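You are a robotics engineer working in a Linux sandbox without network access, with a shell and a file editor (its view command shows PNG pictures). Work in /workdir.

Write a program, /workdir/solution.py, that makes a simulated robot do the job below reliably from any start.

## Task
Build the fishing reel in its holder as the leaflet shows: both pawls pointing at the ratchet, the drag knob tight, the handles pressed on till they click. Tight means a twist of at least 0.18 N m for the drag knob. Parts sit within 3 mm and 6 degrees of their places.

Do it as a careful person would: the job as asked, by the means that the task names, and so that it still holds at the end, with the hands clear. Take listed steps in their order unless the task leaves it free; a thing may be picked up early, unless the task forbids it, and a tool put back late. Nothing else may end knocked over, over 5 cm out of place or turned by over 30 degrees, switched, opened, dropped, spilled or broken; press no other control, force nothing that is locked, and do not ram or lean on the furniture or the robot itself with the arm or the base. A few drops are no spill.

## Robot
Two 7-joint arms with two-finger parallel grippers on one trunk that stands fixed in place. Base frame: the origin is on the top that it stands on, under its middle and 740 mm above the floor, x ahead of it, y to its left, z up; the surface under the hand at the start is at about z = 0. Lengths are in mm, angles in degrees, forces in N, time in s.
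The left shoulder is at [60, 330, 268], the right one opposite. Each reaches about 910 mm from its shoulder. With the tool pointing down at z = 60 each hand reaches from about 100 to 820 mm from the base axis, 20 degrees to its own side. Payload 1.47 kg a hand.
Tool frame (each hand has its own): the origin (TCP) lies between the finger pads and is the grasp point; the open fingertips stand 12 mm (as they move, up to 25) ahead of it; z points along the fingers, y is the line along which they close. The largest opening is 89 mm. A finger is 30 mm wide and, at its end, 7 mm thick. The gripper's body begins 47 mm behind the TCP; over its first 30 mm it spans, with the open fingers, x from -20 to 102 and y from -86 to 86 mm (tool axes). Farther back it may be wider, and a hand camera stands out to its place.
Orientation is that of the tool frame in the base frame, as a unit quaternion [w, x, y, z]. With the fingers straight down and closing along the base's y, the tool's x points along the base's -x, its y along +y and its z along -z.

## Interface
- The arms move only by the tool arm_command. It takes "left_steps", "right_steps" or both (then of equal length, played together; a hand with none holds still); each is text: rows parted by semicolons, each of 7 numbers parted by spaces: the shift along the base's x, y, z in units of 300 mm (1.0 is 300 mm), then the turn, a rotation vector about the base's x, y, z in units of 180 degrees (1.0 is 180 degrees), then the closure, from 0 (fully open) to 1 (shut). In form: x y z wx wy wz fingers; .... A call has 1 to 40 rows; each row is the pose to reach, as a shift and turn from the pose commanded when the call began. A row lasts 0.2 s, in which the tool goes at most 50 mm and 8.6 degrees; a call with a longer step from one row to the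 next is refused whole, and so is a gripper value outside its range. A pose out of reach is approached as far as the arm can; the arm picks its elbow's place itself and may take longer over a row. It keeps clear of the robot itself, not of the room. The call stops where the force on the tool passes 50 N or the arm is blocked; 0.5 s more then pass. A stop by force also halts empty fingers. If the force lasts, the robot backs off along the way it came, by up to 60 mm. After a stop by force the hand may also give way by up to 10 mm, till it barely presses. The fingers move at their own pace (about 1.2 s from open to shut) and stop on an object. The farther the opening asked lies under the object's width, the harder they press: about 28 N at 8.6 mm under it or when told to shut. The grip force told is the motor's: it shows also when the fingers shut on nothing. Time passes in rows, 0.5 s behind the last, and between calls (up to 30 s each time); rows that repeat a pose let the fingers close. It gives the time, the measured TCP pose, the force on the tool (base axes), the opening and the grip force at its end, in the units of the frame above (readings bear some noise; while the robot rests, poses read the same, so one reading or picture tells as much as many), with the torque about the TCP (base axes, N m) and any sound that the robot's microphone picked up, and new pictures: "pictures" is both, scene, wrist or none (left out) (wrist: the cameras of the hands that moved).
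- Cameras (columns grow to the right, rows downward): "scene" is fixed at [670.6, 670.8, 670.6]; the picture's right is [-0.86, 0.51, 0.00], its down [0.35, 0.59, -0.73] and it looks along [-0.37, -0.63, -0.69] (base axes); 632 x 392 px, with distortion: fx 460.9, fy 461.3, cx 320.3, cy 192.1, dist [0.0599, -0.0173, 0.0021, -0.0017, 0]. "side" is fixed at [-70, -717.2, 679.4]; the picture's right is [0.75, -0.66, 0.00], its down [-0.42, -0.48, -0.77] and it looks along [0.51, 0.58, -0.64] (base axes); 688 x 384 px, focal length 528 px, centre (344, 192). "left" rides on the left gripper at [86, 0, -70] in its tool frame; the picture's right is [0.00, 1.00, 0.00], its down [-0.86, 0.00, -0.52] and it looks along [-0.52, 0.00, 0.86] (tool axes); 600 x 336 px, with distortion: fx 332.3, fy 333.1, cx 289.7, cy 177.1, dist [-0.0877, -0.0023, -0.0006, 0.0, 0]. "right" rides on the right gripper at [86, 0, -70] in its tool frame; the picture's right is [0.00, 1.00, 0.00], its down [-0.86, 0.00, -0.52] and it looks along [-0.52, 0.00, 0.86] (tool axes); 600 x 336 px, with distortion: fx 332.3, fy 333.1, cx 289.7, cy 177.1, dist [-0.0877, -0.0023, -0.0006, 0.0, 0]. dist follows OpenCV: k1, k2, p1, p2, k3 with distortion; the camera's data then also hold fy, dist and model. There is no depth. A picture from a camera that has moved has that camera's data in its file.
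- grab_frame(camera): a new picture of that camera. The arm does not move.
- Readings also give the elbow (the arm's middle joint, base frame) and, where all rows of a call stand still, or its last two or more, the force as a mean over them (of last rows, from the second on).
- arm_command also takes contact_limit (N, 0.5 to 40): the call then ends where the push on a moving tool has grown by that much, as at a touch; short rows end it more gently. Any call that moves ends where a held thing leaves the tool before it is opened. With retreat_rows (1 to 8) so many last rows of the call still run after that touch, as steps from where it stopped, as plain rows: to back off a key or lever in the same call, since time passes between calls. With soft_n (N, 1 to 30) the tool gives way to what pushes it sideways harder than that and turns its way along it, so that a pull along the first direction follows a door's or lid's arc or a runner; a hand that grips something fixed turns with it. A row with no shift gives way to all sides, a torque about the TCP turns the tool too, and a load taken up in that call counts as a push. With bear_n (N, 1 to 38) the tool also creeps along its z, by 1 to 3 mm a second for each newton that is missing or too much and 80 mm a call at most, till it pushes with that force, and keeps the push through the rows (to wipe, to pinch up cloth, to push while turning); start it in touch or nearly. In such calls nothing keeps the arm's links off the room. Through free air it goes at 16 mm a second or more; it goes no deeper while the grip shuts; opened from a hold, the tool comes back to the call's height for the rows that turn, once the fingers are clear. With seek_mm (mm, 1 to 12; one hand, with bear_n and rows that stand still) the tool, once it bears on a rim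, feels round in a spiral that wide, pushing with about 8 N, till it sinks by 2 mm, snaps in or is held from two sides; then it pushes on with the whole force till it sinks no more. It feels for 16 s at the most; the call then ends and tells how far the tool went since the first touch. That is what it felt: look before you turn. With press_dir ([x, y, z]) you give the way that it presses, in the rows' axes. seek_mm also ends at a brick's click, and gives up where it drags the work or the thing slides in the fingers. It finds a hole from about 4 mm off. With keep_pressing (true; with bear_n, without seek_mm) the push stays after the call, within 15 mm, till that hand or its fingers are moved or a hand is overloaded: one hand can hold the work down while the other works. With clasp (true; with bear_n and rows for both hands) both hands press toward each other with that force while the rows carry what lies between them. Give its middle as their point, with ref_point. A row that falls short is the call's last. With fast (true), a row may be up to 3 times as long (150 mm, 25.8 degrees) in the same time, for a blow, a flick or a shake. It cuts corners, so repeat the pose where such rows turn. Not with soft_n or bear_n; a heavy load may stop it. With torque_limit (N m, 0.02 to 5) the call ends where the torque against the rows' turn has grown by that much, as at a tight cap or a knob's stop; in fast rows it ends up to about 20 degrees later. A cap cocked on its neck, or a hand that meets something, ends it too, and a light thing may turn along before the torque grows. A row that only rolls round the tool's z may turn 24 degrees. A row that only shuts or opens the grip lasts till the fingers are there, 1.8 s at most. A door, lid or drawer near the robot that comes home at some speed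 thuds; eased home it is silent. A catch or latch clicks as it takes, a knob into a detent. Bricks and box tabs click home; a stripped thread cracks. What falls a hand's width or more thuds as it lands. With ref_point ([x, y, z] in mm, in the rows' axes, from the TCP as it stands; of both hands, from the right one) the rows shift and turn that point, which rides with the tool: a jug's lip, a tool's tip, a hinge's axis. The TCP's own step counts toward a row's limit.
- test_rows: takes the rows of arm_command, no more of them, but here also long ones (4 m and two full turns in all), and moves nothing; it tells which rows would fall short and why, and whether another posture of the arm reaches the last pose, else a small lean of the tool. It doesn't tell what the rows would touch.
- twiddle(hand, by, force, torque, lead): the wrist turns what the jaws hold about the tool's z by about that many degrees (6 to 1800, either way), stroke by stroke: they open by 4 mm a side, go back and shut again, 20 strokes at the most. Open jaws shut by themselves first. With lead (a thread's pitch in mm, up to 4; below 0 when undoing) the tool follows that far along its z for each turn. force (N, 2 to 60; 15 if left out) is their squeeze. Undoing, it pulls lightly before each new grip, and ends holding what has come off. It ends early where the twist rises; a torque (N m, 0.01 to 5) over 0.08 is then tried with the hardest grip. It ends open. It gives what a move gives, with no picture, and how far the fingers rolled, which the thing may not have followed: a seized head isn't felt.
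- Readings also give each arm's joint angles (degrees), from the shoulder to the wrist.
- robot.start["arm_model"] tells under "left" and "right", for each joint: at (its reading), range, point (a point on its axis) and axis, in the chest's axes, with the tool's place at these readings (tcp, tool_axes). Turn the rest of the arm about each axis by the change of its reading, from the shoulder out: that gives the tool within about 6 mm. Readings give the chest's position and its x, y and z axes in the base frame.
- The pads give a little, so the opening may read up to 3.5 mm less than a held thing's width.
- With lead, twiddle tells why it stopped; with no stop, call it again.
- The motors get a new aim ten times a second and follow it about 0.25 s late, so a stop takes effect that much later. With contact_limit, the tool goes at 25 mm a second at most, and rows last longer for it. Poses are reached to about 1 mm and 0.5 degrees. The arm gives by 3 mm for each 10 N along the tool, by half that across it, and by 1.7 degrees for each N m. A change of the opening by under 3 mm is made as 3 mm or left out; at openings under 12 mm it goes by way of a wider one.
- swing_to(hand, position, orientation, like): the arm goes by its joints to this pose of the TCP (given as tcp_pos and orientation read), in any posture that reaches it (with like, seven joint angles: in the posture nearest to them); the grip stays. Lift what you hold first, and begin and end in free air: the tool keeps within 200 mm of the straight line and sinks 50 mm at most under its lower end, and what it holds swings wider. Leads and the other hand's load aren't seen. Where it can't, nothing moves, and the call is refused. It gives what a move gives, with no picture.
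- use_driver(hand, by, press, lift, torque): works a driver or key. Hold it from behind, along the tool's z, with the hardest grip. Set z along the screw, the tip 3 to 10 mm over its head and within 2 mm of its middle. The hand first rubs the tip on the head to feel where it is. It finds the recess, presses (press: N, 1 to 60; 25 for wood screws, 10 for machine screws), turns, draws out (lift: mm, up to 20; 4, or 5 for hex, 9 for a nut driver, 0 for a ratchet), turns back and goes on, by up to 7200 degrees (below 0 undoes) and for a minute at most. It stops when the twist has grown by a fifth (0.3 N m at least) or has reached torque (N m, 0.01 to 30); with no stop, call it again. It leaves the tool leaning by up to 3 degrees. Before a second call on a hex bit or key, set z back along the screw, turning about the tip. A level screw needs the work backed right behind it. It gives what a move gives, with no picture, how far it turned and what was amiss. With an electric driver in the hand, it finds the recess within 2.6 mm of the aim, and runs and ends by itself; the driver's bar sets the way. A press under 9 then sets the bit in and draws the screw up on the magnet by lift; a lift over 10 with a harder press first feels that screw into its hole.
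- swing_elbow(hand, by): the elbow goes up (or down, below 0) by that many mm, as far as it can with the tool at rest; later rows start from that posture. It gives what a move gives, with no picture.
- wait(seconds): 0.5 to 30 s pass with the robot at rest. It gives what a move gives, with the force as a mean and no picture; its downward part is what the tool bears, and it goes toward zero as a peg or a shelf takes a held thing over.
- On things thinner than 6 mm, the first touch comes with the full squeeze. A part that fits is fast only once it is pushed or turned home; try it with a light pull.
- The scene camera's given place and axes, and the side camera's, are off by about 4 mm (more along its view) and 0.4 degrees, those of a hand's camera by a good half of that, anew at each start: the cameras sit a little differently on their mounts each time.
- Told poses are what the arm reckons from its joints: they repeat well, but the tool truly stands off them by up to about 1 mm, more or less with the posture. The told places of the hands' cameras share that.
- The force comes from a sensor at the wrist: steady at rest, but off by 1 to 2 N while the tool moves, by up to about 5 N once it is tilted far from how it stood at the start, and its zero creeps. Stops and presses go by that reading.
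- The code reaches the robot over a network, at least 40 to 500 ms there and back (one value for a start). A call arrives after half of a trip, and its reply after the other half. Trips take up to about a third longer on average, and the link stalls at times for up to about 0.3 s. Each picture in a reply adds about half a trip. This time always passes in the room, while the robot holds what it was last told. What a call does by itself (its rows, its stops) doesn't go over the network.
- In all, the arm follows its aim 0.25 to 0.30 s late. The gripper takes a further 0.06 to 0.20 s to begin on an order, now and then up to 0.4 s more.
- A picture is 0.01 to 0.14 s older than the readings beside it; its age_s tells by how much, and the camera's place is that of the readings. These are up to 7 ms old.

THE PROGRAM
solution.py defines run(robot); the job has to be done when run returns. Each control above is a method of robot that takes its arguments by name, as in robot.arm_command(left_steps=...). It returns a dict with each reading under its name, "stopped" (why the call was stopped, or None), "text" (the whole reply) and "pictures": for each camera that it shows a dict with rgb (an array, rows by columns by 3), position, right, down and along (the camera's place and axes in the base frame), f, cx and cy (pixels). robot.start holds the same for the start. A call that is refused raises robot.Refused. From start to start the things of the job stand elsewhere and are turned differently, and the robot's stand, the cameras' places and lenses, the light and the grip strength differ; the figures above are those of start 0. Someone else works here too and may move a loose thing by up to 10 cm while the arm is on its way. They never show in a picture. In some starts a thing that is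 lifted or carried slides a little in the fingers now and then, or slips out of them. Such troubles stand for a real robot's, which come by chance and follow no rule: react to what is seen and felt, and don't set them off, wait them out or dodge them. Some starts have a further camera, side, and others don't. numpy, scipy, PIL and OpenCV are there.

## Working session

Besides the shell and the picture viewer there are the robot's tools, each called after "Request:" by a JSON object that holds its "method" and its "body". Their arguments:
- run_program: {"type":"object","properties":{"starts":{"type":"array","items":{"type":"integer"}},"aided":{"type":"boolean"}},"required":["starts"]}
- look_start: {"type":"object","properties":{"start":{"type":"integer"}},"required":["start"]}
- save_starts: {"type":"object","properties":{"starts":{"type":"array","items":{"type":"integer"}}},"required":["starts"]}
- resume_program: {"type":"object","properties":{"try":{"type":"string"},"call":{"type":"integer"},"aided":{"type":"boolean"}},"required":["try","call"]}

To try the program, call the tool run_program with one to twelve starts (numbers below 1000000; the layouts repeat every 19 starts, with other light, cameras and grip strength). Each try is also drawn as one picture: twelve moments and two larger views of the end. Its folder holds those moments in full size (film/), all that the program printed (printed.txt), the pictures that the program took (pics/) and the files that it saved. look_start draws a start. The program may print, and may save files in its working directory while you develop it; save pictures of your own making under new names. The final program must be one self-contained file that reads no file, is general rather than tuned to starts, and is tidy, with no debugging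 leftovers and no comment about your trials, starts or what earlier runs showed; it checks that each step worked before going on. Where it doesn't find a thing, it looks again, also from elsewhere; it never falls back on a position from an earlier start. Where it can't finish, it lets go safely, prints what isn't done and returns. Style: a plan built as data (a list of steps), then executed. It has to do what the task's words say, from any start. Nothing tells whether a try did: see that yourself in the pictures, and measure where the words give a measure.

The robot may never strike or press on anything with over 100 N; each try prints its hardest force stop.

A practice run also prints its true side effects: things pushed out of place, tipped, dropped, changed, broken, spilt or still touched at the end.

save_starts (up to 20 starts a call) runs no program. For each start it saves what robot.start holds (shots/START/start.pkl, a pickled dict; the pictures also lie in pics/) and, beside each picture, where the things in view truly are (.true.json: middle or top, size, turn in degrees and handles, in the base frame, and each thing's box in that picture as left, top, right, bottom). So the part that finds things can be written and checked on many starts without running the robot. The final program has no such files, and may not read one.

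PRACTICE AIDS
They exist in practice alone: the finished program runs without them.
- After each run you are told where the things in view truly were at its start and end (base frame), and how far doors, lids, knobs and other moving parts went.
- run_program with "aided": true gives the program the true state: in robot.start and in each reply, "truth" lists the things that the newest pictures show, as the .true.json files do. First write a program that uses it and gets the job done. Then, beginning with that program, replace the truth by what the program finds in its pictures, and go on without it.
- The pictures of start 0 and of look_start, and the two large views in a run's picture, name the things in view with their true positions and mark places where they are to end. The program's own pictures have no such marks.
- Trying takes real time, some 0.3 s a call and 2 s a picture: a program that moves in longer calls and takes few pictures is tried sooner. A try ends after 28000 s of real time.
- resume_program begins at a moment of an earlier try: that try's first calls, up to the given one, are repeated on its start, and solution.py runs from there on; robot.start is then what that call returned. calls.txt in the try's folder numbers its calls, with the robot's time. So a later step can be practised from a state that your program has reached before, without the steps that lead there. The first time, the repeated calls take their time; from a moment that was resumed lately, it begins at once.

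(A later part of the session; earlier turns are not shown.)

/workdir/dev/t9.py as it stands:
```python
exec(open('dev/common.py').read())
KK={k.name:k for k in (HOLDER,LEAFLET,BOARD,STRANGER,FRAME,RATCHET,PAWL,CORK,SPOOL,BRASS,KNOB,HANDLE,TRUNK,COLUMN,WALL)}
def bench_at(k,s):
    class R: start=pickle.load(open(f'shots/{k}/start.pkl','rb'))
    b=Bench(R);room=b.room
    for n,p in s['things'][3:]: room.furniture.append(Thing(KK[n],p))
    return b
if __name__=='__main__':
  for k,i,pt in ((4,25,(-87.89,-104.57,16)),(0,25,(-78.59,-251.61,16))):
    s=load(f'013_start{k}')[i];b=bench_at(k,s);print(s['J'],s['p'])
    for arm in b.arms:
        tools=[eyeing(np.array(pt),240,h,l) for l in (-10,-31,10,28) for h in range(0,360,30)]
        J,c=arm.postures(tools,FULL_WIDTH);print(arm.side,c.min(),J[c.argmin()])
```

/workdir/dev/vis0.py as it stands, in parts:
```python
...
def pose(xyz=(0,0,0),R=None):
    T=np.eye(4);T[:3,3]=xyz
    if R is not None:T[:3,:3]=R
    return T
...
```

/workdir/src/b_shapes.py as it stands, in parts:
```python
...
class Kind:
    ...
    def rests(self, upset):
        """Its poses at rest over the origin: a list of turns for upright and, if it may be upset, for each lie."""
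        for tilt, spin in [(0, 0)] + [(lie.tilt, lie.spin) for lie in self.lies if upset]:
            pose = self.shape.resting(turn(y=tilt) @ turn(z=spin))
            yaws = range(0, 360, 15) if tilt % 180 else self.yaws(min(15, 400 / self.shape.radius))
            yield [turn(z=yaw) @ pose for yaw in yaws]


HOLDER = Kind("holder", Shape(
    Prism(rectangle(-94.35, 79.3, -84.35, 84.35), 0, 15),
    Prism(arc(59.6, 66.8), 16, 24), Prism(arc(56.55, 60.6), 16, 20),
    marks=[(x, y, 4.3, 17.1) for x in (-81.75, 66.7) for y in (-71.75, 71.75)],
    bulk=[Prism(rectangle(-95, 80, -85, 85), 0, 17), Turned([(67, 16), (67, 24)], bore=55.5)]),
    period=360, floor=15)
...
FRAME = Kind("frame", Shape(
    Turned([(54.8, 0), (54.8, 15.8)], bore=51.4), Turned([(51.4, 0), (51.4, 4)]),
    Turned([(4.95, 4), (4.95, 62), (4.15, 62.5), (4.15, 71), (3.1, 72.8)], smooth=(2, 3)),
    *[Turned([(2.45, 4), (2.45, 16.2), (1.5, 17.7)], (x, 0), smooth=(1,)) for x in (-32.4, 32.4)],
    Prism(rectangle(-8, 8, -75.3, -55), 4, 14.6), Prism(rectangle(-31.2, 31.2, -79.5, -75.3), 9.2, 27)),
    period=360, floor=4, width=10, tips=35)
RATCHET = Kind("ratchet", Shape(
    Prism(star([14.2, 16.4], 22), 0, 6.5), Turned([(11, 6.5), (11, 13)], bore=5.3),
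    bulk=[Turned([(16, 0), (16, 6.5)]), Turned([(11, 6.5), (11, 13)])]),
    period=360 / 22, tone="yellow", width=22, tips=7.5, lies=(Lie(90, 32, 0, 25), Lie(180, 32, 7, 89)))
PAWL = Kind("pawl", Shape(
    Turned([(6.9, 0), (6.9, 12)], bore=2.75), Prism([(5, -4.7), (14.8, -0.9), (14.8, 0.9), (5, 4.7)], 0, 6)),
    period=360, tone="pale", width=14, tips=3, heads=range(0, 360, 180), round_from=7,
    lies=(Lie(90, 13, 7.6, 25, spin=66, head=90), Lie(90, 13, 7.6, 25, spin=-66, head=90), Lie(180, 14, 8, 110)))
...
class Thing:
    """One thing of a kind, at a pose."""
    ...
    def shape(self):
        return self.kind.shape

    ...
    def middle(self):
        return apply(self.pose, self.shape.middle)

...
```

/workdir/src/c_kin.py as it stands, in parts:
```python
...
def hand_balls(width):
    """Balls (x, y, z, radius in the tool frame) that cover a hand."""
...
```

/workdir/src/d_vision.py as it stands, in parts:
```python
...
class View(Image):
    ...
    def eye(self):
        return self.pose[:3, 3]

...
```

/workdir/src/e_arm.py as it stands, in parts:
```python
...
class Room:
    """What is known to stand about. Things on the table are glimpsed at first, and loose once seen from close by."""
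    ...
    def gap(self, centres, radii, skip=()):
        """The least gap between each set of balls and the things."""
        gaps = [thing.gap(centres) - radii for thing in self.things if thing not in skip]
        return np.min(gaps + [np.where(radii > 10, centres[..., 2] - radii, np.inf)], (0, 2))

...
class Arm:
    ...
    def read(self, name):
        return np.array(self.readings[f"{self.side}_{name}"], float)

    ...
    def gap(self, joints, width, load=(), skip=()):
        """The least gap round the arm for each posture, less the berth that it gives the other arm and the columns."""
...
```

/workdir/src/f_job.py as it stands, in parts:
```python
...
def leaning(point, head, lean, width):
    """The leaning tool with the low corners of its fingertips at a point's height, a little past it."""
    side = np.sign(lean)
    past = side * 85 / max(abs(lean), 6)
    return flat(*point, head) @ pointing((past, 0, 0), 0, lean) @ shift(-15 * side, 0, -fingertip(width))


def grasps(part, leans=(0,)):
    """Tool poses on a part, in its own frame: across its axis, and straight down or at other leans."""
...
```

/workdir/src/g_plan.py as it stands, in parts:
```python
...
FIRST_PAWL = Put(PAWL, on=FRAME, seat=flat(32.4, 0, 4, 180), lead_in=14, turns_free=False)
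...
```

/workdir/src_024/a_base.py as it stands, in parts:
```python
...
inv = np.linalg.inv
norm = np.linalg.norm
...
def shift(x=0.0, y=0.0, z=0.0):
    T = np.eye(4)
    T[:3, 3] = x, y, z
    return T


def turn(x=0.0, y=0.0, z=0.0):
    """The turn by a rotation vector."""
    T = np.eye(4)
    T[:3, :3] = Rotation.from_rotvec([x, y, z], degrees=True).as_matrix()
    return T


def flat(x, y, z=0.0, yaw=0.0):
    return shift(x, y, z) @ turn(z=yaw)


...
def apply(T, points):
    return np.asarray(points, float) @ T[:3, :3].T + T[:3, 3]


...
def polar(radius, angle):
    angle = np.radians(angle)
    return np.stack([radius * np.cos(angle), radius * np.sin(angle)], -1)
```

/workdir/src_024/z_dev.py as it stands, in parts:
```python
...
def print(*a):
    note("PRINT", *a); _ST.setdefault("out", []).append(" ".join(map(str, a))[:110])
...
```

```bash
cd /workdir && cat > dev/t40.py <<'E'
exec(open('dev/t9.py').read().split("if __name__")[0])
# how often a pawl that fell into the frame can be gripped
rng=np.random.default_rng(1);room=Room();F=flat(0,0,16,-90)
base=[Thing(HOLDER,np.eye(4)),Thing(FRAME,F),Thing(RATCHET,F@shift(z=4))];P1=Thing(PAWL,F@FIRST_PAWL.seat)
def sample():
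    while True:
        room.reel=base+[P1]*int(rng.random()<.5);rests=list(PAWL.rests(True));R=turn(z=rng.uniform(0,360))@rests[rng.choice(4,p=[.3,.25,.25,.2])][0]
        r=rng.uniform(22,56);a=rng.uniform(0,360)
        for k in range(12):
            t=Thing(PAWL,shift(*polar(r-k,a),20)@R);c=apply(t.pose,t.shape.cloud);c=np.vstack([c,(c+t.middle)/2,t.middle]);c[:,2]=np.maximum(c[:,2],23)
            if room.gap(c[None],np.zeros(len(c)))[0]>.3 and np.hypot(*c[:,:2].T).max()<51.4 and min(norm(t.middle[:2]-(0,y)) for y in(-32.4,32.4))>9: return t
def best(t,sets,spare):
    out=-9
    for holds,w in sets:
        T=t.pose@np.array(holds);B=np.vstack([hand_balls(w+spare),hand_balls(w-4)]);C=B[:,:3]@T[:,:3,:3].transpose(0,2,1)+T[:,None,:3,3]
        out=max(out,room.gap(C,B[:,3]).max())
    return out
def mk(part,asides,leans,depth=4):
    sets=[]
    for head in range(0,180,15):
        axes=flat(*part.middle[:2],max(part.middle[2]-depth,part.bottom+.7),head);ac=apply(inv(axes)@part.pose,part.shape.cloud)[:,1];m,w=(ac.min()+ac.max())/2,np.ptp(ac)
        sets.append(([inv(part.pose)@axes@leaning((a,m,0),b,l,w) for a in asides for b in(0,180) for l in leans],w))
    return sets
if __name__=='__main__':
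  R=[]
  for i in range(120):
    t=sample();reg=[(grasps(t,(0,-15,15,-25,25,-35,35,-50)),t.width)]
    V=mk(t,(0,-4,4,-7,7,-10,10),(0,));L=mk(t,(0,-5,5),(-20,20,-40,40));V2=mk(t,(-12.5,12.5),(0,))
    R.append([best(t,s,sp) for sp in(8,4) for s in(reg,V,V2,L)])
  R=np.array(R)
  for m in(0,.7,1.4): print(m,'each',(R>m).mean(0),'cum',(np.maximum.accumulate(R,1)>m).mean(0),'reg4+V4',(R[:,[0,4,5]].max(1)>m).mean())
E
python3 dev/t40.py; for k in frame ratchet pawl spool "drag knob" handle; do echo -n "$k: "; grep -h "check $k" runs/02[2-7]_*/log.txt | sed -E 's/.*\] ([0-9.]+) \[.*\] .* \[.*/\1/' | grep -E '^0' | sort -n | awk '$1>0.25 && $1<0.68' | uniq | tr '\n' ' '; echo; done; grep -h " load " runs/02[2-7]_*/log.txt | sed -E 's/.* load ([a-z ]+)\[[^]]*\] ([0-9.]+) ([0-9.]+).*/\1:\2:\3/' | awk -F: '{m=($2>$3?$2:$3); if(m<0.45) printf "%s %s; ", $1,m}'
```

```text
Still running in the background as job /tmp/bash_jobs.1000/112a16e702cc (pid 11889).
```

```bash
cat /tmp/bash_jobs.1000/112a16e702cc/rc 2>/dev/null; cat /tmp/bash_jobs.1000/112a16e702cc/stdout 2>/dev/null | tail -30; kill -- -$(cat /tmp/bash_jobs.1000/112a16e702cc/pid) 2>/dev/null; cd /workdir; ls; wc -l src/*
```

```text
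__pycache__
dev
pics
runs
shots
solution.py
src
src_020
src_022
src_023
src_024
start0
   91 src/a_base.py
  278 src/b_shapes.py
  123 src/c_kin.py
  375 src/d_vision.py
  287 src/e_arm.py
  427 src/f_job.py
  297 src/g_plan.py
   44 src/z_dev.py
 1922 total
```

```bash
cd /workdir; cat src/f_job.py
```

```text
# ---------------------------------------------------------------- finding and moving parts

SURVEY = [(450, 300, 0, -31), (340, 430, 90, -31), (310, 330, 0, -10), (210, 120, -20, -31), (330, 40, -90, -31)]
CALIBRATION = [(240, -70, 0), (240, 100, 0), (360, 100, -31), (240, 10, -31), (240, 10, 8)]
SPARE = 8       # by so much the fingers stand wider than a part before they take it and after they let go


@dataclass
class Way:
    """How a part is carried: the tool's pose on it, its width there, its goal, and the postures over both ends."""
    arm: Arm
    part: Thing
    grasp: np.ndarray
    width: float
    goal: np.ndarray
    start: np.ndarray
    end: np.ndarray


def facing(part):
    """The heading from a part's bottom to its top if it lies on its side, and else that of its x axis."""
    axis = part.pose[:, 2 if 45 < tilt_of(part.pose) < 135 else 0]
    return np.degrees(np.arctan2(axis[1], axis[0]))


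def leaning(point, head, lean, width):
    """The leaning tool with the low corners of its fingertips at a point's height, a little past it."""
    side = np.sign(lean)
    past = side * 85 / max(abs(lean), 6)
    return flat(*point, head) @ pointing((past, 0, 0), 0, lean) @ shift(-15 * side, 0, -fingertip(width))


def grasps(part, leans=(0,)):
    """Tool poses on a part, in its own frame: across its axis, and straight down or at other leans."""
    kind = part.kind
    if part.lie:
        point = np.r_[part.middle[:2], part.bottom + 2]
        return [inv(part.pose) @ leaning(point, facing(part) + part.lie.head + head, lean, part.width)
                for head in (0, 180) for lean in leans]
    heads, tips = (range(0, 360, 15), kind.round_from) if any(leans) and kind.round_from else (kind.heads, kind.tips)
    return [leaning((0, 0, tips), head, lean, kind.width) for head in heads for lean in leans]


def makeshift_grasps(part):
    """For a small part in a tight place: sets of tool poses across any side of it, each with its width there."""
    for asides, leans in (((0, -4, 4), (0,)), ((-7, 7, -10, 10), (0,)), ((0, -5, 5), (-20, 20, -40, 40))):
        sets = []
        for head in range(0, 180, 15):
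            axes = flat(*part.middle[:2], max(part.middle[2] - 4, part.bottom + 0.7), head)
            across = apply(inv(axes) @ part.pose, part.shape.cloud)[:, 1]
            middle, width = (across.min() + across.max()) / 2, np.ptp(across)
            sets.append(([inv(part.pose) @ axes @ leaning((aside, middle, 0), back, lean, width)
                          for aside in asides for back in (0, 180) for lean in leans], width))
        yield from sorted(sets, key=lambda entry: entry[1])


def grasps_to_turn(part):
    """Tool poses on a lying part that lean far enough to turn it toward upright with the fingers clear of the table."""
    point, tip = apply(part.pose, (0, 0, part.lie.reach)), fingertip(part.width)
    heads = np.arange(180, 540, max(part.kind.period, 30)) if part.lie.tilt == 180 else [180]
    holds = [inv(part.pose) @ pointing(point, facing(part) + head, -lean)
             @ shift(max(15 - (point[2] - part.bottom - 1.8) / np.sin(np.radians(lean)), 0), 0, -tip)
             for head in heads for lean in (58, 50, 65)]
    return [grasp for grasp in holds if apply(turned_on(part, grasp) @ grasp, (15, 0, tip))[2] > 1]


def turned_on(part, grasp):
    """The pose over the origin in which a lying part is let go, once the hand has leant over with it."""
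    return part.shape.resting(part.pose @ grasp @ turn(y=part.lie.then - tilt_of(part.pose)) @ inv(grasp))


class Bench:
    """The two arms at the table: they find parts and carry them about."""

    def __init__(self, robot):
        self.robot = robot
        self.readings = dict(robot.start)
        self.room = Room()
        self.arms = [Arm(robot, side, self.readings, self.room) for side in ("left", "right")]
        self.arms[0].other, self.arms[1].other = self.arms[::-1]
        self.surveys = 0
        self.missed = []        # the tool's poses in grasps that have failed

    def busy_first(self):
        return sorted(self.arms, key=lambda arm: arm.idle)

    def survey(self):
        """Looks over the whole table, each time from somewhat different places, and notes what lies there."""
        room, views = self.room, []
        aside = 20 * np.sin(2.0 * self.surveys)
        self.surveys += 1
        for arm in self.busy_first():
            arm.rise()
            arm.grip(FULL_WIDTH)
            for x, y, head, lean in SURVEY:
                arm.go(pointing((x + abs(aside), (y + aside) * arm.outward, 330), (head + aside) * arm.outward, lean))
                views.append(arm.look())
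                views[-1].leave_out(room.body + room.reel[1:])
        chart = room.chart = Chart(views)

        def search(kind, yaws, near=(350, 0), reach=620):
            thing, score = chart.search(kind, [flat(*near, 0, yaw) for yaw in yaws], int(reach / chart.CELL))
            note("chart", kind.name, thing.pose[:2, 3], yaw_of(thing.pose), score)
            if score < 0.45:
                return []
            chart.leave_out([thing], 3)
            return [thing]

        room.furniture = room.furniture or (search(LEAFLET, range(-24, 25, 2), (620, 0), 300)
                                            + [Thing(WALL, shift(chart.far_edge))])
        room.reel = room.reel or search(HOLDER, range(-20, 21, 2))
        chart.leave_out(room.furniture + room.reel, 3)
        fitted = [thing.kind for thing in room.reel]
        room.loose = []
        room.glimpsed = [thing for kind in (FRAME, SPOOL, BOARD) if kind not in fitted
                         for thing in search(kind, [0] if kind is SPOOL else range(0, kind.period, 6))]
        room.glimpsed += [Thing(STRANGER, shift(*speck)) for speck in chart.specks()
                          if speck[0] > -20 and abs(speck[1]) < 560]
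        note("specks", [thing.pose[:2, 3] for thing in room.glimpsed], chart.far_edge)

    def view_of(self, point, distance, heads=range(0, 360, 30), leans=(-10, -31, 10, 28), arms=None, after=None):
        """A view of a point, by whichever hand gets there more easily; None if neither does.

        After another view, it is taken from a clearly different side from which nothing hides the point.
        """
        tools = [eyeing(point, distance, head, lean) for lean in leans for head in heads]
        drawbacks = 40.0 * (np.arange(len(tools)) // len(heads))
        if after:
            sights = unit(np.array([apply(tool, CAMERA) for tool in tools]) - point)
            lines = point + sights[:, None] * np.arange(12, 100, 4)[:, None]
            drawbacks += 15 * np.maximum(45 - np.degrees(np.arccos(0.999 * sights @ unit(after.eye - point))), 0)
            drawbacks += 40 * np.clip(6 - self.room.gap(lines, np.zeros(lines.shape[1])), 0, 9)
        options = []
        for arm in arms or self.arms:
            joints, costs = arm.postures(tools, FULL_WIDTH)
            costs += drawbacks + 30 * arm.idle + norm(point - arm.chain.shoulder) / 10
            options += zip(costs, [arm] * len(tools), tools, joints)
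        for cost, arm, tool, joints in sorted(options, key=lambda option: option[0])[:4]:
            if cost < np.inf:
                arm.rise()
                arm.grip(FULL_WIDTH)
                try:
                    arm.go(tool, joints)
                except NoWay:
                    continue
                return arm.look()
        return None

    def view_reel(self):
        """A view of the reel from over its middle, with the reel brought to where that shows it."""
        holder = self.room.reel[0]
        view = self.view_of(apply(holder.pose, (0, 0, 40)), 215, [yaw_of(holder.pose)], [-12], self.busy_first()[:1])
        if not view:
            raise NoWay("the reel cannot be looked at")
        self.sight_reel(view, self.room.expected)
        return view

    def sight_reel(self, view, guests=(), play=0.5):
        """Brings the reel to where a view shows it: first with its holder, then alone, since it has play in there."""
        reel = self.room.reel
        share = fit([view], reel, (1.5, 1.5, 0.5, 0, 0, 0.5), guests)
        note("reel", reel[0], share)
        if reel[1:]:
            fit([view], reel[1:], play * np.array([1, 1, 0, 0, 0, 4]), [reel[0], *guests], reaches=(4, 3, 2, 1.5))
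            note("frame", inv(reel[0].pose) @ reel[1].pose)
        if share < 0.2:
            raise Trouble("the reel does not look as it should")

    def last(self, kind):
        return next(thing for thing in reversed(self.room.reel) if thing.kind is kind)

    def identify(self, view, point, kinds):
        """The thing on the table near a point, or None. What may have been dropped is looked at more closely."""
        found = recognise(view, point, kinds, self.room.dropped, self.room.reel)
        if found and found.kind in self.room.dropped and found.kind is not HANDLE:
            return self.track_down(found.kind, view, [found.middle * (1, 1, 0)]) or found
        return found

    def track_down(self, kind, view, points):
        """A part that lies in any way near one of the points, by its edges in that view and a second; or None."""
        known = [thing for thing in self.room.reel + self.room.loose if thing.kind is not STRANGER]
        sketch, covers = Sketch(view, known), {}
        for point in points:
            reach = (35 + kind.shape.radius / 3) * view.focal[0] / norm(point - view.eye)
            covers.update(placings(sketch, kind, point, True, min(int(reach), sketch.MARGIN), 3))
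        scores = trace([sketch], best_of(covers, 24))
        guesses = [thing for thing in distinct(scores) if scores[thing] > 0.2][:6]
        while guesses:
            near = [thing for thing in guesses if norm(thing.middle - guesses[0].middle) < 45]
            guesses = [thing for thing in guesses if thing not in near]
            found, score = near[0], scores[near[0]] - 0.15
            aside = self.view_of(found.middle, 150 + 2 * kind.shape.radius, leans=(10, -10, 25, -31), after=view)
            if aside:
                starts = [other for thing in near[:3] for other in [thing, *variants(thing, view.eye)[:4]]]
                (found, score), *_ = trace([sketch, Sketch(aside, known)], starts).items()
            if score > 0.27:
                found.level(self.room.floor_under(found.middle))
                note("tracked", found, score)
                return found
        return None

    def hunt(self, kind, spots):
        """Looks round each spot for a part that may lie on or against anything; tells whether one does."""
        room, looked = self.room, []
        for spot in [spot * (1, 1, 0) for spot in spots]:
            if all(norm(spot - other) > 60 for other in looked):
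                looked.append(spot)
                view = self.view_of(spot, 215 + kind.shape.radius, leans=np.roll((-20, -31, -10, 10), 1 - self.surveys))
                if not view:
                    continue
                view.leave_out([thing for thing in room.body + room.furniture + room.glimpsed
                                if thing.kind not in (WALL, FRAME, SPOOL, BOARD)])
                found = self.track_down(kind, view, room.ledges(spot, 50 + kind.shape.radius / 2))
                if found:
                    room.loose = [found] + [thing for thing in room.loose if thing.kind is not STRANGER
                                            or norm(thing.middle - found.middle) > kind.shape.radius + 15]
                    return True
        return False

    def inspect(self, glimpse):
        """Takes a close look at something glimpsed, and at small things that show well round it."""
        room = self.room
        view = self.view_of(glimpse.middle, 240, leans=np.roll((-10, -31, 10, 28), 2 - 2 * self.surveys))
        near = [glimpse]
        if view:
            view.leave_out([thing for thing in room.things
                            if thing.kind not in (STRANGER, WALL) and thing is not glimpse])
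            near += [thing for thing in room.glimpsed if thing.kind is STRANGER and thing is not glimpse
                     and norm(view.project(thing.middle) - view.centre) < 130
                     and view.free[view.silhouette(thing, 4) > 0].all()]
        for thing in near:
            found = view and self.identify(view, thing.middle * (1, 1, 0), ALIKE[thing.kind])
            if found or thing is glimpse:
                room.glimpsed.remove(thing)
                if found or not view or view.foreign[view.silhouette(thing) > 0].sum() > 100:
                    room.loose.append(found or Thing(STRANGER, thing.pose))
            if found and found.kind is not BOARD:
                view.leave_out([found])
            elif found:
                for peg in PEGS:
                    washers = [Thing(kind, found.pose @ peg) for kind in (CORK, BRASS)]
                    scores = [settle([view], washer) for washer in washers]
                    note("peg", scores)
                    if max(scores) > 0.35:
                        room.loose.append(washers[np.argmax(scores)])

    def find(self, kind):
        """A loose part of that kind: one known or glimpsed, one from a new survey, or one among other things."""
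        room = self.room
        hints = [kind] + [BOARD] * (kind in (CORK, BRASS)) + [hint for hint in ALIKE if kind in ALIKE[hint]]
        for again in range(4):
            if again % 2:
                self.survey()
            elif again:
                others = [thing.middle for thing in room.reel + room.glimpsed + room.loose]
                self.hunt(kind, room.dropped.get(kind, []) + others)
            while True:
                for thing in room.loose:
                    if thing.kind is kind:
                        return thing
                glimpses = [thing for thing in room.glimpsed if thing.kind in hints]
                if not glimpses:
                    break
                glimpses.sort(key=lambda thing: (hints.index(thing.kind), norm(thing.middle - (300, 0, 0))))
                self.inspect(glimpses[0])
        raise Trouble(f"no {kind.name} is to be seen")

    def way(self, part, holds, width, goals_for):
        """The easiest way to bring a part, with one of the grasps, to one of the goals for that grasp; or None."""
        holds = [grasp for grasp in holds if self.promising(part.pose @ grasp, width)]
        options = []
        for arm in self.arms if holds else ():
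            starts, costs = arm.postures([part.pose @ grasp for grasp in holds], width + SPARE, [part])
            costs += norm(part.middle - arm.chain.shoulder) / 5
            pairs = []
            for rank, i in enumerate(np.argsort(costs)):
                if costs[i] < np.inf and (rank < 4 or len(pairs) < 200):
                    pairs += [(i, goal) for goal in goals_for(holds[i])]
            if pairs:
                ends, more = arm.postures([goal @ holds[i] for i, goal in pairs], width + SPARE, [part])
                options += [(costs[i] + cost + abs(end[6] - starts[i, 6]) / 20,
                             Way(arm, part, holds[i], width, goal, starts[i], end))
                            for (i, goal), end, cost in zip(pairs, ends, more) if cost < np.inf]
        return min(options, key=lambda option: option[0])[1] if options else None

    def promising(self, tool, width):
        """Whether the fingertips stay over the table in a grasp, and none like it has failed."""
        corners = [(x, y * (width / 2 + 11), fingertip(width)) for x in (-15, 15) for y in (-1, 1)]
        return apply(tool, corners)[:, 2].min() > -1 and not any(
            norm((tool - other)[:3, 3]) < 6 and abs(tool[:3, 1] @ other[:3, 1]) > 0.95 for other in self.missed)

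    def way_for(self, part, goals):
        """The way to one of the goals if the part stands upright, and else to a free spot where it is righted."""
        holds = grasps_to_turn(part) if part.lie else grasps(part)
        if tilt_of(part.pose) < 3:
            return self.way(part, holds, part.width, lambda grasp: goals)
        places = [flat(*spot, yaw) for spot in self.room.free_spots(part.middle, part) for yaw in range(0, 360, 30)]
        return self.way(part, holds, part.width, lambda grasp: np.reshape(places, (-1, 4, 4))
                        @ (turned_on(part, grasp) if part.lie else part.at_rest))

    def fetch(self, kind, goals):
        """Takes a part that can go to one of the goals; it is stood up or put somewhere handier first if need be."""
        for _ in range(6):
            part = self.find(kind)
            way = self.way_for(part, goals)
            ready = way and tilt_of(part.pose) < 3
            way = way or self.way_aside(part, goals)
            self.pick(way)
            if ready:
                return way
            self.set_down(way)
        raise Trouble(f"the {kind.name} could not be made ready")

    def way_aside(self, part, goals):
        """A way to a free spot from which the part can be taken further."""
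        lies, rest = part.pose, part.at_rest
        places = []
        for spot in self.room.free_spots((part.middle + self.room.reel[0].middle) / 2, part)[:3]:
            for yaw in range(0, 360, 45):
                part.pose = flat(*spot, yaw) @ rest
                places += [part.pose] if self.way_for(part, goals[::3]) else []
        part.pose = lies
        sets = [(grasps(part, leans), part.width) for leans in ((0,), (0, -15, 15), (-25, 25, -35, 35, -50))]
        for holds, width in [*sets, *(makeshift_grasps(part) if part.kind in SMALL else ())]:
            way = self.way(part, holds, width, lambda grasp: places)
            if way:
                return way
        self.room.loose.remove(part)
        self.missed.clear()
        for arm in self.arms:
            arm.refused.clear()
        raise Trouble(f"the {part.kind.name} is out of reach")

    def pick(self, way):
        """Takes a part, aiming by the camera on the way down."""
        arm, part, room = way.arm, way.part, self.room
        arm.rise()
        arm.grip(way.width + SPARE)
        arm.go(part.pose @ way.grasp, way.start)
        room.loose.remove(part)
        for height in (40, 6):
            share = settle([arm.look()], part, room.reel, (7, 5, 3, 2, 1.5, 1.5))
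            note("pick look", part, share)
            if share < (0.28 if part.kind in room.dropped else 0.36):
                raise Trouble(f"the {part.kind.name} is no longer where it was")
            if arm.slide(shift(z=height) @ part.pose @ way.grasp, 5, contact_limit=4):
                raise self.miss(way, f"the fingers met something over the {part.kind.name}")
        arm.slide(part.pose @ way.grasp, 1.5, contact_limit=3)
        short = norm((inv(arm.tool) @ part.pose @ way.grasp)[:3, 3])
        if short > 2.5:
            raise self.miss(way, f"the fingers met something beside the {part.kind.name}")
        if part.kind.sink:
            arm.slide(part.pose @ way.grasp @ shift(z=part.kind.sink), 1, contact_limit=2.5)
        arm.grip(0)
        width, least = arm.read("width"), min(way.width, part.width)
        note("gripped", width, way.width, short, arm.read("ft_force"), arm.tool)
        if not least - 2.5 < width < way.width + 2.5:
            arm.grip(max(way.width, width) + SPARE)
            raise self.miss(way, f"the {part.kind.name} is not in the fingers as it should be")
        in_hand = inv(arm.tool) @ part.pose
        pushed = apply(inv(way.grasp) - in_hand, part.shape.middle)[1]
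        arm.load, arm.in_hand = part, shift(y=pushed) @ in_hand
        arm.taken_as, arm.least_width, arm.snapped = Thing(part.kind, part.pose), least - 5, False
        room.chart.bare[room.chart.silhouette(part, 3) > 0] = 1
        arm.rise()
        self.watch_load(arm, arm.look())

    def miss(self, way, reason):
        """Notes a failed grasp, which may have pushed the part; returns the trouble to raise."""
        self.missed.append(way.part.pose @ way.grasp)
        self.room.fallen = way.part
        return Trouble(reason)

    def watch_load(self, arm, view):
        """Notes how the part sits in the fingers now: nearly as before, unless it has clearly slid or turned."""
        part, turns = arm.load, bool(arm.load.kind.period)
        slid = Thing(part.kind, part.pose)
        share = fit([view], [part], (0.7, 0.5, 0.2, 0, 0, 2 * turns), self.room.reel, view.tool, (3, 2, 1.5, 1.5))
        better = fit([view], [slid], (1, 0.5, 2, 0.3, 3, 5 * turns), self.room.reel, view.tool,
                     (9, 7, 5, 3, 2, 1.5, 1.5))
        note("load", part, share, better, *[np.r_[(inv(view.tool) @ p.pose - arm.in_hand)[:3, 3], rotvec(inv(view.tool) @ p.pose @ inv(arm.in_hand))[1:]].round(1) for p in (part, slid)])
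        if better > share + 0.08:
            part.pose = slid.pose
        arm.in_hand = inv(view.tool) @ part.pose

    def set_down(self, way):
        """Puts the part that is held on the table, if the spot is still bare."""
        arm, part, room = way.arm, way.part, self.room
        arm.go(way.goal @ way.grasp, way.end)
        view = arm.look()
        self.watch_load(arm, view)
        view.leave_out([part], 5)
        spot = shift(*apply(way.goal, part.shape.middle)[:2])
        patch = Thing(Kind("patch", Shape(Turned([(part.shape.radius + 18, 0), (part.shape.radius + 18, 1)]))), spot)
        cover = cv2.morphologyEx(view.silhouette(patch) * view.free * (view.foreign > 0.7), cv2.MORPH_OPEN, disc(4))
        if cover.any():
            room.glimpsed.append(Thing(STRANGER, shift(*view.on_level(np.argwhere(cover).mean(0)[::-1], 0))))
            raise Trouble(f"something lies where the {part.kind.name} was to be put down")
        for height, pace in ((5, 5), (-3, 1)):
            if arm.slide(shift(z=height) @ way.goal @ inv(arm.in_hand), pace, contact_limit=2.5):
                break
        note("set down", part, (part.pose @ inv(way.goal))[2, 3])
        room.glimpsed.append(Thing(STRANGER, spot) if part.kind in SMALL else part)
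        self.let_go(arm)

    def let_go(self, arm, spare=SPARE):
        arm.load = None
        arm.grip(arm.read("width") + spare)
        arm.rise()

    def put_away(self, arm, anywhere):
        """Lays the part that is held down as it lay before: on a free spot, or else gently on what is under it."""
        part, grasp = arm.load, inv(arm.in_hand)
        goals = [flat(*spot, yaw) @ arm.taken_as.at_rest
                 for spot in self.room.free_spots(part.middle, part) for yaw in range(0, 360, 45)]
        if goals and not anywhere:
            ends, costs = arm.postures([goal @ grasp for goal in goals], arm.read("width") + SPARE)
            costs += [norm(goal[:2, 3] - part.middle[:2]) / 10 for goal in goals]
            best = costs.argmin()
            if costs[best] < np.inf:
                self.set_down(Way(arm, part, grasp, arm.read("width"), goals[best], None, ends[best]))
                return
        arm.slide(shift(z=-part.bottom - 3) @ arm.aim, 3, contact_limit=2.5)
        self.room.fallen = part
        self.let_go(arm)
```

```bash
cd /workdir; cat src/g_plan.py
```

```text
# ---------------------------------------------------------------- the steps

class Survey:
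    """Finds the holder and the parts."""

    def __str__(self):
        return "look over the table"

    def do(self, bench):
        for arm in bench.arms:
            arm.slide(shift(z=max(350 - arm.aim[2, 3], 0)) @ arm.aim, 40)
        bench.survey()
        if not bench.room.reel:
            raise Trouble("the holder is not to be seen")


class Calibrate:
    """Finds how each camera sits on its hand, from views of the holder."""

    def __str__(self):
        return "measure the cameras on the holder"

    def do(self, bench):
        holder, = bench.room.reel
        top = apply(holder.pose, (0, 0, 16))
        for arm in bench.busy_first():
            views = [bench.view_of(top, distance, [(head - 20) * arm.outward], [lean], [arm])
                     for distance, head, lean in CALIBRATION]
            views = [view for view in views if view]
            share = len(views) > 2 and fit(views, [holder], (5, 5, 0.1, 0, 0, 3), unsure=views, play=(3, 0.3),
                                           reaches=(12, 9, 6, 4, 3, 2, 1.5, 1.5))
            note("calibrated", arm.side, len(views), share, holder, views[0].told, views[0].pose)
            if share < 0.35:
                raise Trouble("the holder does not look as it should")
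            arm.mount = inv(views[0].told) @ views[0].pose


PROBES = [(0, 0), (0, 0), *polar(1.0, np.array([0, 180, 90, 270])), *polar(2.0, np.arange(0, 360, 45))]


@dataclass
class Put:
    """Puts a part on its seat, which is given in the frame of the part that bears it."""
    kind: Kind
    on: Kind
    seat: np.ndarray
    lead_in: float          # how far over the seat the part begins to go on
    slack: float = 1.5      # how far over the seat it may stay
    turns_free: bool = True

    def __str__(self):
        return f"put the {self.kind.name} on the {self.on.name}"

    def do(self, bench):
        room, base = bench.room, bench.last(self.on)
        if room.fallen and self.sits(bench, base, self.seat):
            return
        if room.fallen:
            room.note_fall(room.fallen)
            if not bench.hunt(self.kind, room.dropped[self.kind][:1]):
                bench.survey()
            room.fallen = None
        yaws = range(0, 360, 15 if self.turns_free else self.kind.period)
        way = bench.fetch(self.kind, [base.pose @ self.seat @ turn(z=yaw) for yaw in yaws])
        arm, seat = way.arm, inv(base.pose) @ way.goal
        arm.go(way.goal @ way.grasp, way.end)
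        bench.watch_load(arm, arm.look())
        self.lower(bench, arm, base, seat)
        room.fallen = arm.load
        bench.let_go(arm, 6)
        if not self.sits(bench, base, seat):
            raise Trouble(f"the {self.kind.name} does not sit as it should")

    def lower(self, bench, arm, base, seat):
        """Aims by the camera and lowers gently; where the part is held up, tries a little to each side, more firmly."""
        def tool_at(height, probe=(0, 0)):
            return shift(*arm.aim[:2, :2] @ probe, height) @ base.pose @ seat @ inv(arm.in_hand)

        height = self.lead_in + 6
        for number, probe in enumerate(PROBES):
            on_its_way = height < self.lead_in - 2
            if not on_its_way:
                arm.slide(tool_at(height), 5, contact_limit=4)
                if number < 2:
                    view = arm.look()
                    bench.sight_reel(view, [arm.load], 0.5 if number else 0.03)
                    bench.watch_load(arm, view)
            probe = np.multiply(probe, 0.5 if on_its_way else 1)
            arm.slide(tool_at(height - (2 if number == 0 else 0), probe), 2, contact_limit=4)
            for level, pace in ((self.lead_in - 14, 1.2), (3, 3), (-2.5, 1.2)):
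                if 0 < level < height or level < -2:
                    if arm.slide(tool_at(level, probe), pace, contact_limit=min(3 + 2 * number, 10)):
                        break
            height = (inv(base.pose @ seat) @ arm.load.pose)[2, 3]
            note("lowered", self.kind.name, number, probe, height, self.lead_in, arm.read("ft_force"), (inv(base.pose @ seat) @ arm.load.pose)[:2, 3])
            if height < self.slack:
                return
            height += 1 if height < self.lead_in - 3 else 3
        raise Trouble(f"the {self.kind.name} does not go on")

    def sits(self, bench, base, seat):
        """Looks whether a part sits there as it should. If askew it counts as loose, and if absent as fallen."""
        room, kind = bench.room, self.kind
        room.expected = [Thing(kind, base.pose @ seat)]
        view = bench.view_reel()
        room.expected = []
        goal = base.pose @ seat
        tries = [Thing(kind, goal @ turn(z=yaw)) for yaw in kind.yaws(30)]
        leeway = (0.5, 0.5, 1, 0, 0, 8 * bool(kind.period))
        shares = np.array([fit([view], [thing], leeway, room.reel) for thing in tries])
        shares[1:] -= 0 if self.turns_free else 0.06
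        part = tries[shares.argmax()]
        error = inv(goal) @ part.pose
        note("check", part, shares.max(), error[:3, 3], yaw_of(error), shares)
        if shares.max() < 0.42:
            return False
        room.fallen = None
        if norm(error[:2, 3]) > 2 or error[2, 3] > self.slack + 1 or (not self.turns_free and abs(yaw_of(error)) > 3):
            room.loose.insert(0, part)
            return False
        part.pose = goal @ flat(*error[:2, 3], 0, yaw_of(error))
        room.reel.append(part)
        return True


@dataclass
class Recheck:
    """Makes sure that a part that is about to be covered still sits as it should, and else puts it on anew."""
    put: Put

    def __str__(self):
        return f"check the {self.put.kind.name} once more"

    def do(self, bench):
        room, seat = bench.room, (bench.last(self.put.on).pose @ self.put.seat)[:3, 3]
        for part in list(room.reel):
            if part.kind is self.put.kind and norm(part.pose[:3, 3] - seat) < 5:
                room.reel.remove(part)
                room.fallen = part
        self.put.do(bench)


@dataclass
class Tighten:
    """Screws the knob down, stroke by stroke, till it takes the twist."""
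    torque: float
    seat: float             # the height on the frame at which the knob comes to bear
    pitch: float = 1.25
    stroke: float = 225

    def __str__(self):
        return "tighten the drag knob"

    def do(self, bench):
        arm, knob, frame = bench.busy_first()[0], bench.last(KNOB), bench.last(FRAME)
        axis = apply(frame.pose, (0, 0, self.seat + 4 + fingertip(KNOB.width)))
        first = arm.chain.azimuth(axis) + self.stroke / 2
        start = pointing(axis, first + wrap(yaw_of(knob.pose) - first, KNOB.period))
        arm.grip(KNOB.width + 12)
        arm.go(start)
        if arm.slide(start, 4, contact_limit=4):
            raise Trouble("the fingers met something beside the drag knob")
        tight = False
        for _ in range(20):
            tight = self.turn_once(arm, start)
            if tight:
                break
            arm.grip(KNOB.width + 12)
            back = self.turned(arm, start)
            arm.rows(start[:3, 3] - arm.aim[:3, 3], (0, 0, back), max(np.ceil(back / 23), 1))
        bench.let_go(arm, 12)
        if not tight:
            raise Trouble("the drag knob does not get tight")
        knob.pose = flat(*apply(frame.pose, (0, 0, self.seat)), heading_of(arm.aim))
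        view = bench.view_reel()
        seen = Thing(KNOB, knob.pose)
        share = fit([view], [seen], (0.3, 0.3, 3, 0, 0, 8), [thing for thing in bench.room.reel if thing is not knob])
        note("knob", share, (inv(frame.pose) @ seen.pose)[:3, 3])
        if share < 0.36 or seen.bottom - knob.bottom > 2.8:
            raise Trouble("the drag knob is stuck short of the washer")
        fit([view], [bench.last(SPOOL)], (0, 0, 0, 0, 0, 10), bench.room.reel, reaches=(9, 7, 5, 3, 2, 1.5))

    @staticmethod
    def turned(arm, start):
        return (heading_of(start) - heading_of(arm.aim) + 30) % 360 - 30

    def turn_once(self, arm, start):
        """Grips the knob and turns it by one stroke, in small steps while it resists; returns whether it is tight."""
        zero = arm.read("wrist_torque")[2]
        arm.grip(0)
        wary = 0
        while self.turned(arm, start) < self.stroke - 3:
            angle = 3 if wary > 0 else self.stroke - self.turned(arm, start)
            stopped = arm.rows((0, 0, -angle / 360 * self.pitch), (0, 0, -angle), max(np.ceil(angle / 15), 2),
                               torque_limit=0.3 if wary > 0 else 0.07)
            twist = abs(arm.read("wrist_torque")[2] - zero)
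            note("turn", self.turned(arm, start), twist, bool(stopped), arm.read("wrist_torque")[2], arm.read("ft_force"))
            if twist >= self.torque:
                return True
            wary = 8 if stopped or twist > 0.08 else wary - 1
        return False


@dataclass
class Press:
    """Presses the handle that was put on last till it clicks: with shut fingertips that give way to the sides."""
    most: float = 38

    def __str__(self):
        return "press the handle home"

    def do(self, bench):
        arm, handle = bench.busy_first()[0], bench.last(HANDLE)
        top = apply(handle.pose, (0, 0, HANDLE.shape.height + fingertip(0)))
        outward = yaw_of(bench.last(SPOOL).pose)
        tools = [pointing(top, outward + head) for head in (0, 180)]
        joints, costs = arm.postures(tools, 0, [handle])
        arm.grip(0)
        arm.go(tools[costs.argmin()], joints[costs.argmin()])
        arm.slide(shift(z=5) @ tools[costs.argmin()], 5, contact_limit=4)
        zero = arm.read("ft_force")
        for number in range(45):
            *aside, push = arm.read("ft_force") - zero
            note("press", arm.tool[2, 3] - top[2], push, aside, arm.snapped)
            if arm.snapped or arm.tool[2, 3] < top[2] - 8:
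                break
            wiggle = polar(3, 100 * number) * (push > 18)
            if arm.rows((*0.45 * (aside - wiggle) * (push > 2), -1.8 * (push < self.most)), (0, 0, 0), 2):
                break
        arm.rise()
        if not arm.snapped:
            raise Trouble("the handle did not click")


class Clear:
    """Takes the empty hands well away from the reel."""

    def __str__(self):
        return "take the hands clear"

    def do(self, bench):
        for arm in bench.busy_first():
            arm.park()


FIRST_PAWL = Put(PAWL, on=FRAME, seat=flat(32.4, 0, 4, 180), lead_in=14, turns_free=False)
SECOND_PAWL = Put(PAWL, on=FRAME, seat=flat(-32.4, 0, 4, 0), lead_in=14, turns_free=False)
PLAN = [
    Survey(),
    Calibrate(),
    Put(FRAME, on=HOLDER, seat=flat(0, 0, 16, -90), lead_in=8, turns_free=False),
    Put(RATCHET, on=FRAME, seat=flat(0, 0, 4), lead_in=69),
    FIRST_PAWL,
    SECOND_PAWL,
    Put(CORK, on=FRAME, seat=flat(0, 0, 17), lead_in=56),
    Recheck(FIRST_PAWL),
    Recheck(SECOND_PAWL),
    Put(SPOOL, on=FRAME, seat=flat(0, 0, 22), lead_in=51, turns_free=False),
    Put(BRASS, on=FRAME, seat=flat(0, 0, 57), lead_in=16),
    Put(KNOB, on=FRAME, seat=flat(0, 0, 69), lead_in=4, slack=2),
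    Tighten(torque=0.27, seat=61),
    Put(HANDLE, on=SPOOL, seat=flat(40, 0, 25), lead_in=12, slack=4),
    Press(),
    Put(HANDLE, on=SPOOL, seat=flat(-40, 0, 25), lead_in=12, slack=4),
    Press(),
    Clear(),
]
ATTEMPTS = 12


def carry_out(step, bench):
    """Tries a step till it works, each time with empty hands; returns whether it did."""
    for arm in bench.arms:
        arm.refused.clear()
    for left in range(ATTEMPTS, 0, -1):
        try:
            note("STEP", step, ATTEMPTS - left)
            for arm in bench.arms:
                arm.rise()
                if arm.load:
                    bench.put_away(arm, anywhere=left <= 2 and isinstance(step, Clear))
            step.do(bench)
            return True
        except Exception as trouble:
            note(*[] if isinstance(trouble, Trouble) else [traceback.format_exc()]) if not isinstance(trouble, Trouble) else 0
            print(f"{step}: {trouble}")
    return False


def run(robot):
    bench = Bench(robot)
    for number, step in enumerate(PLAN):
        if not carry_out(step, bench):
            carry_out(Clear(), bench)
            print("Not done:", "; ".join(map(str, PLAN[number:])))
            return
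    print("The reel is built.")
```

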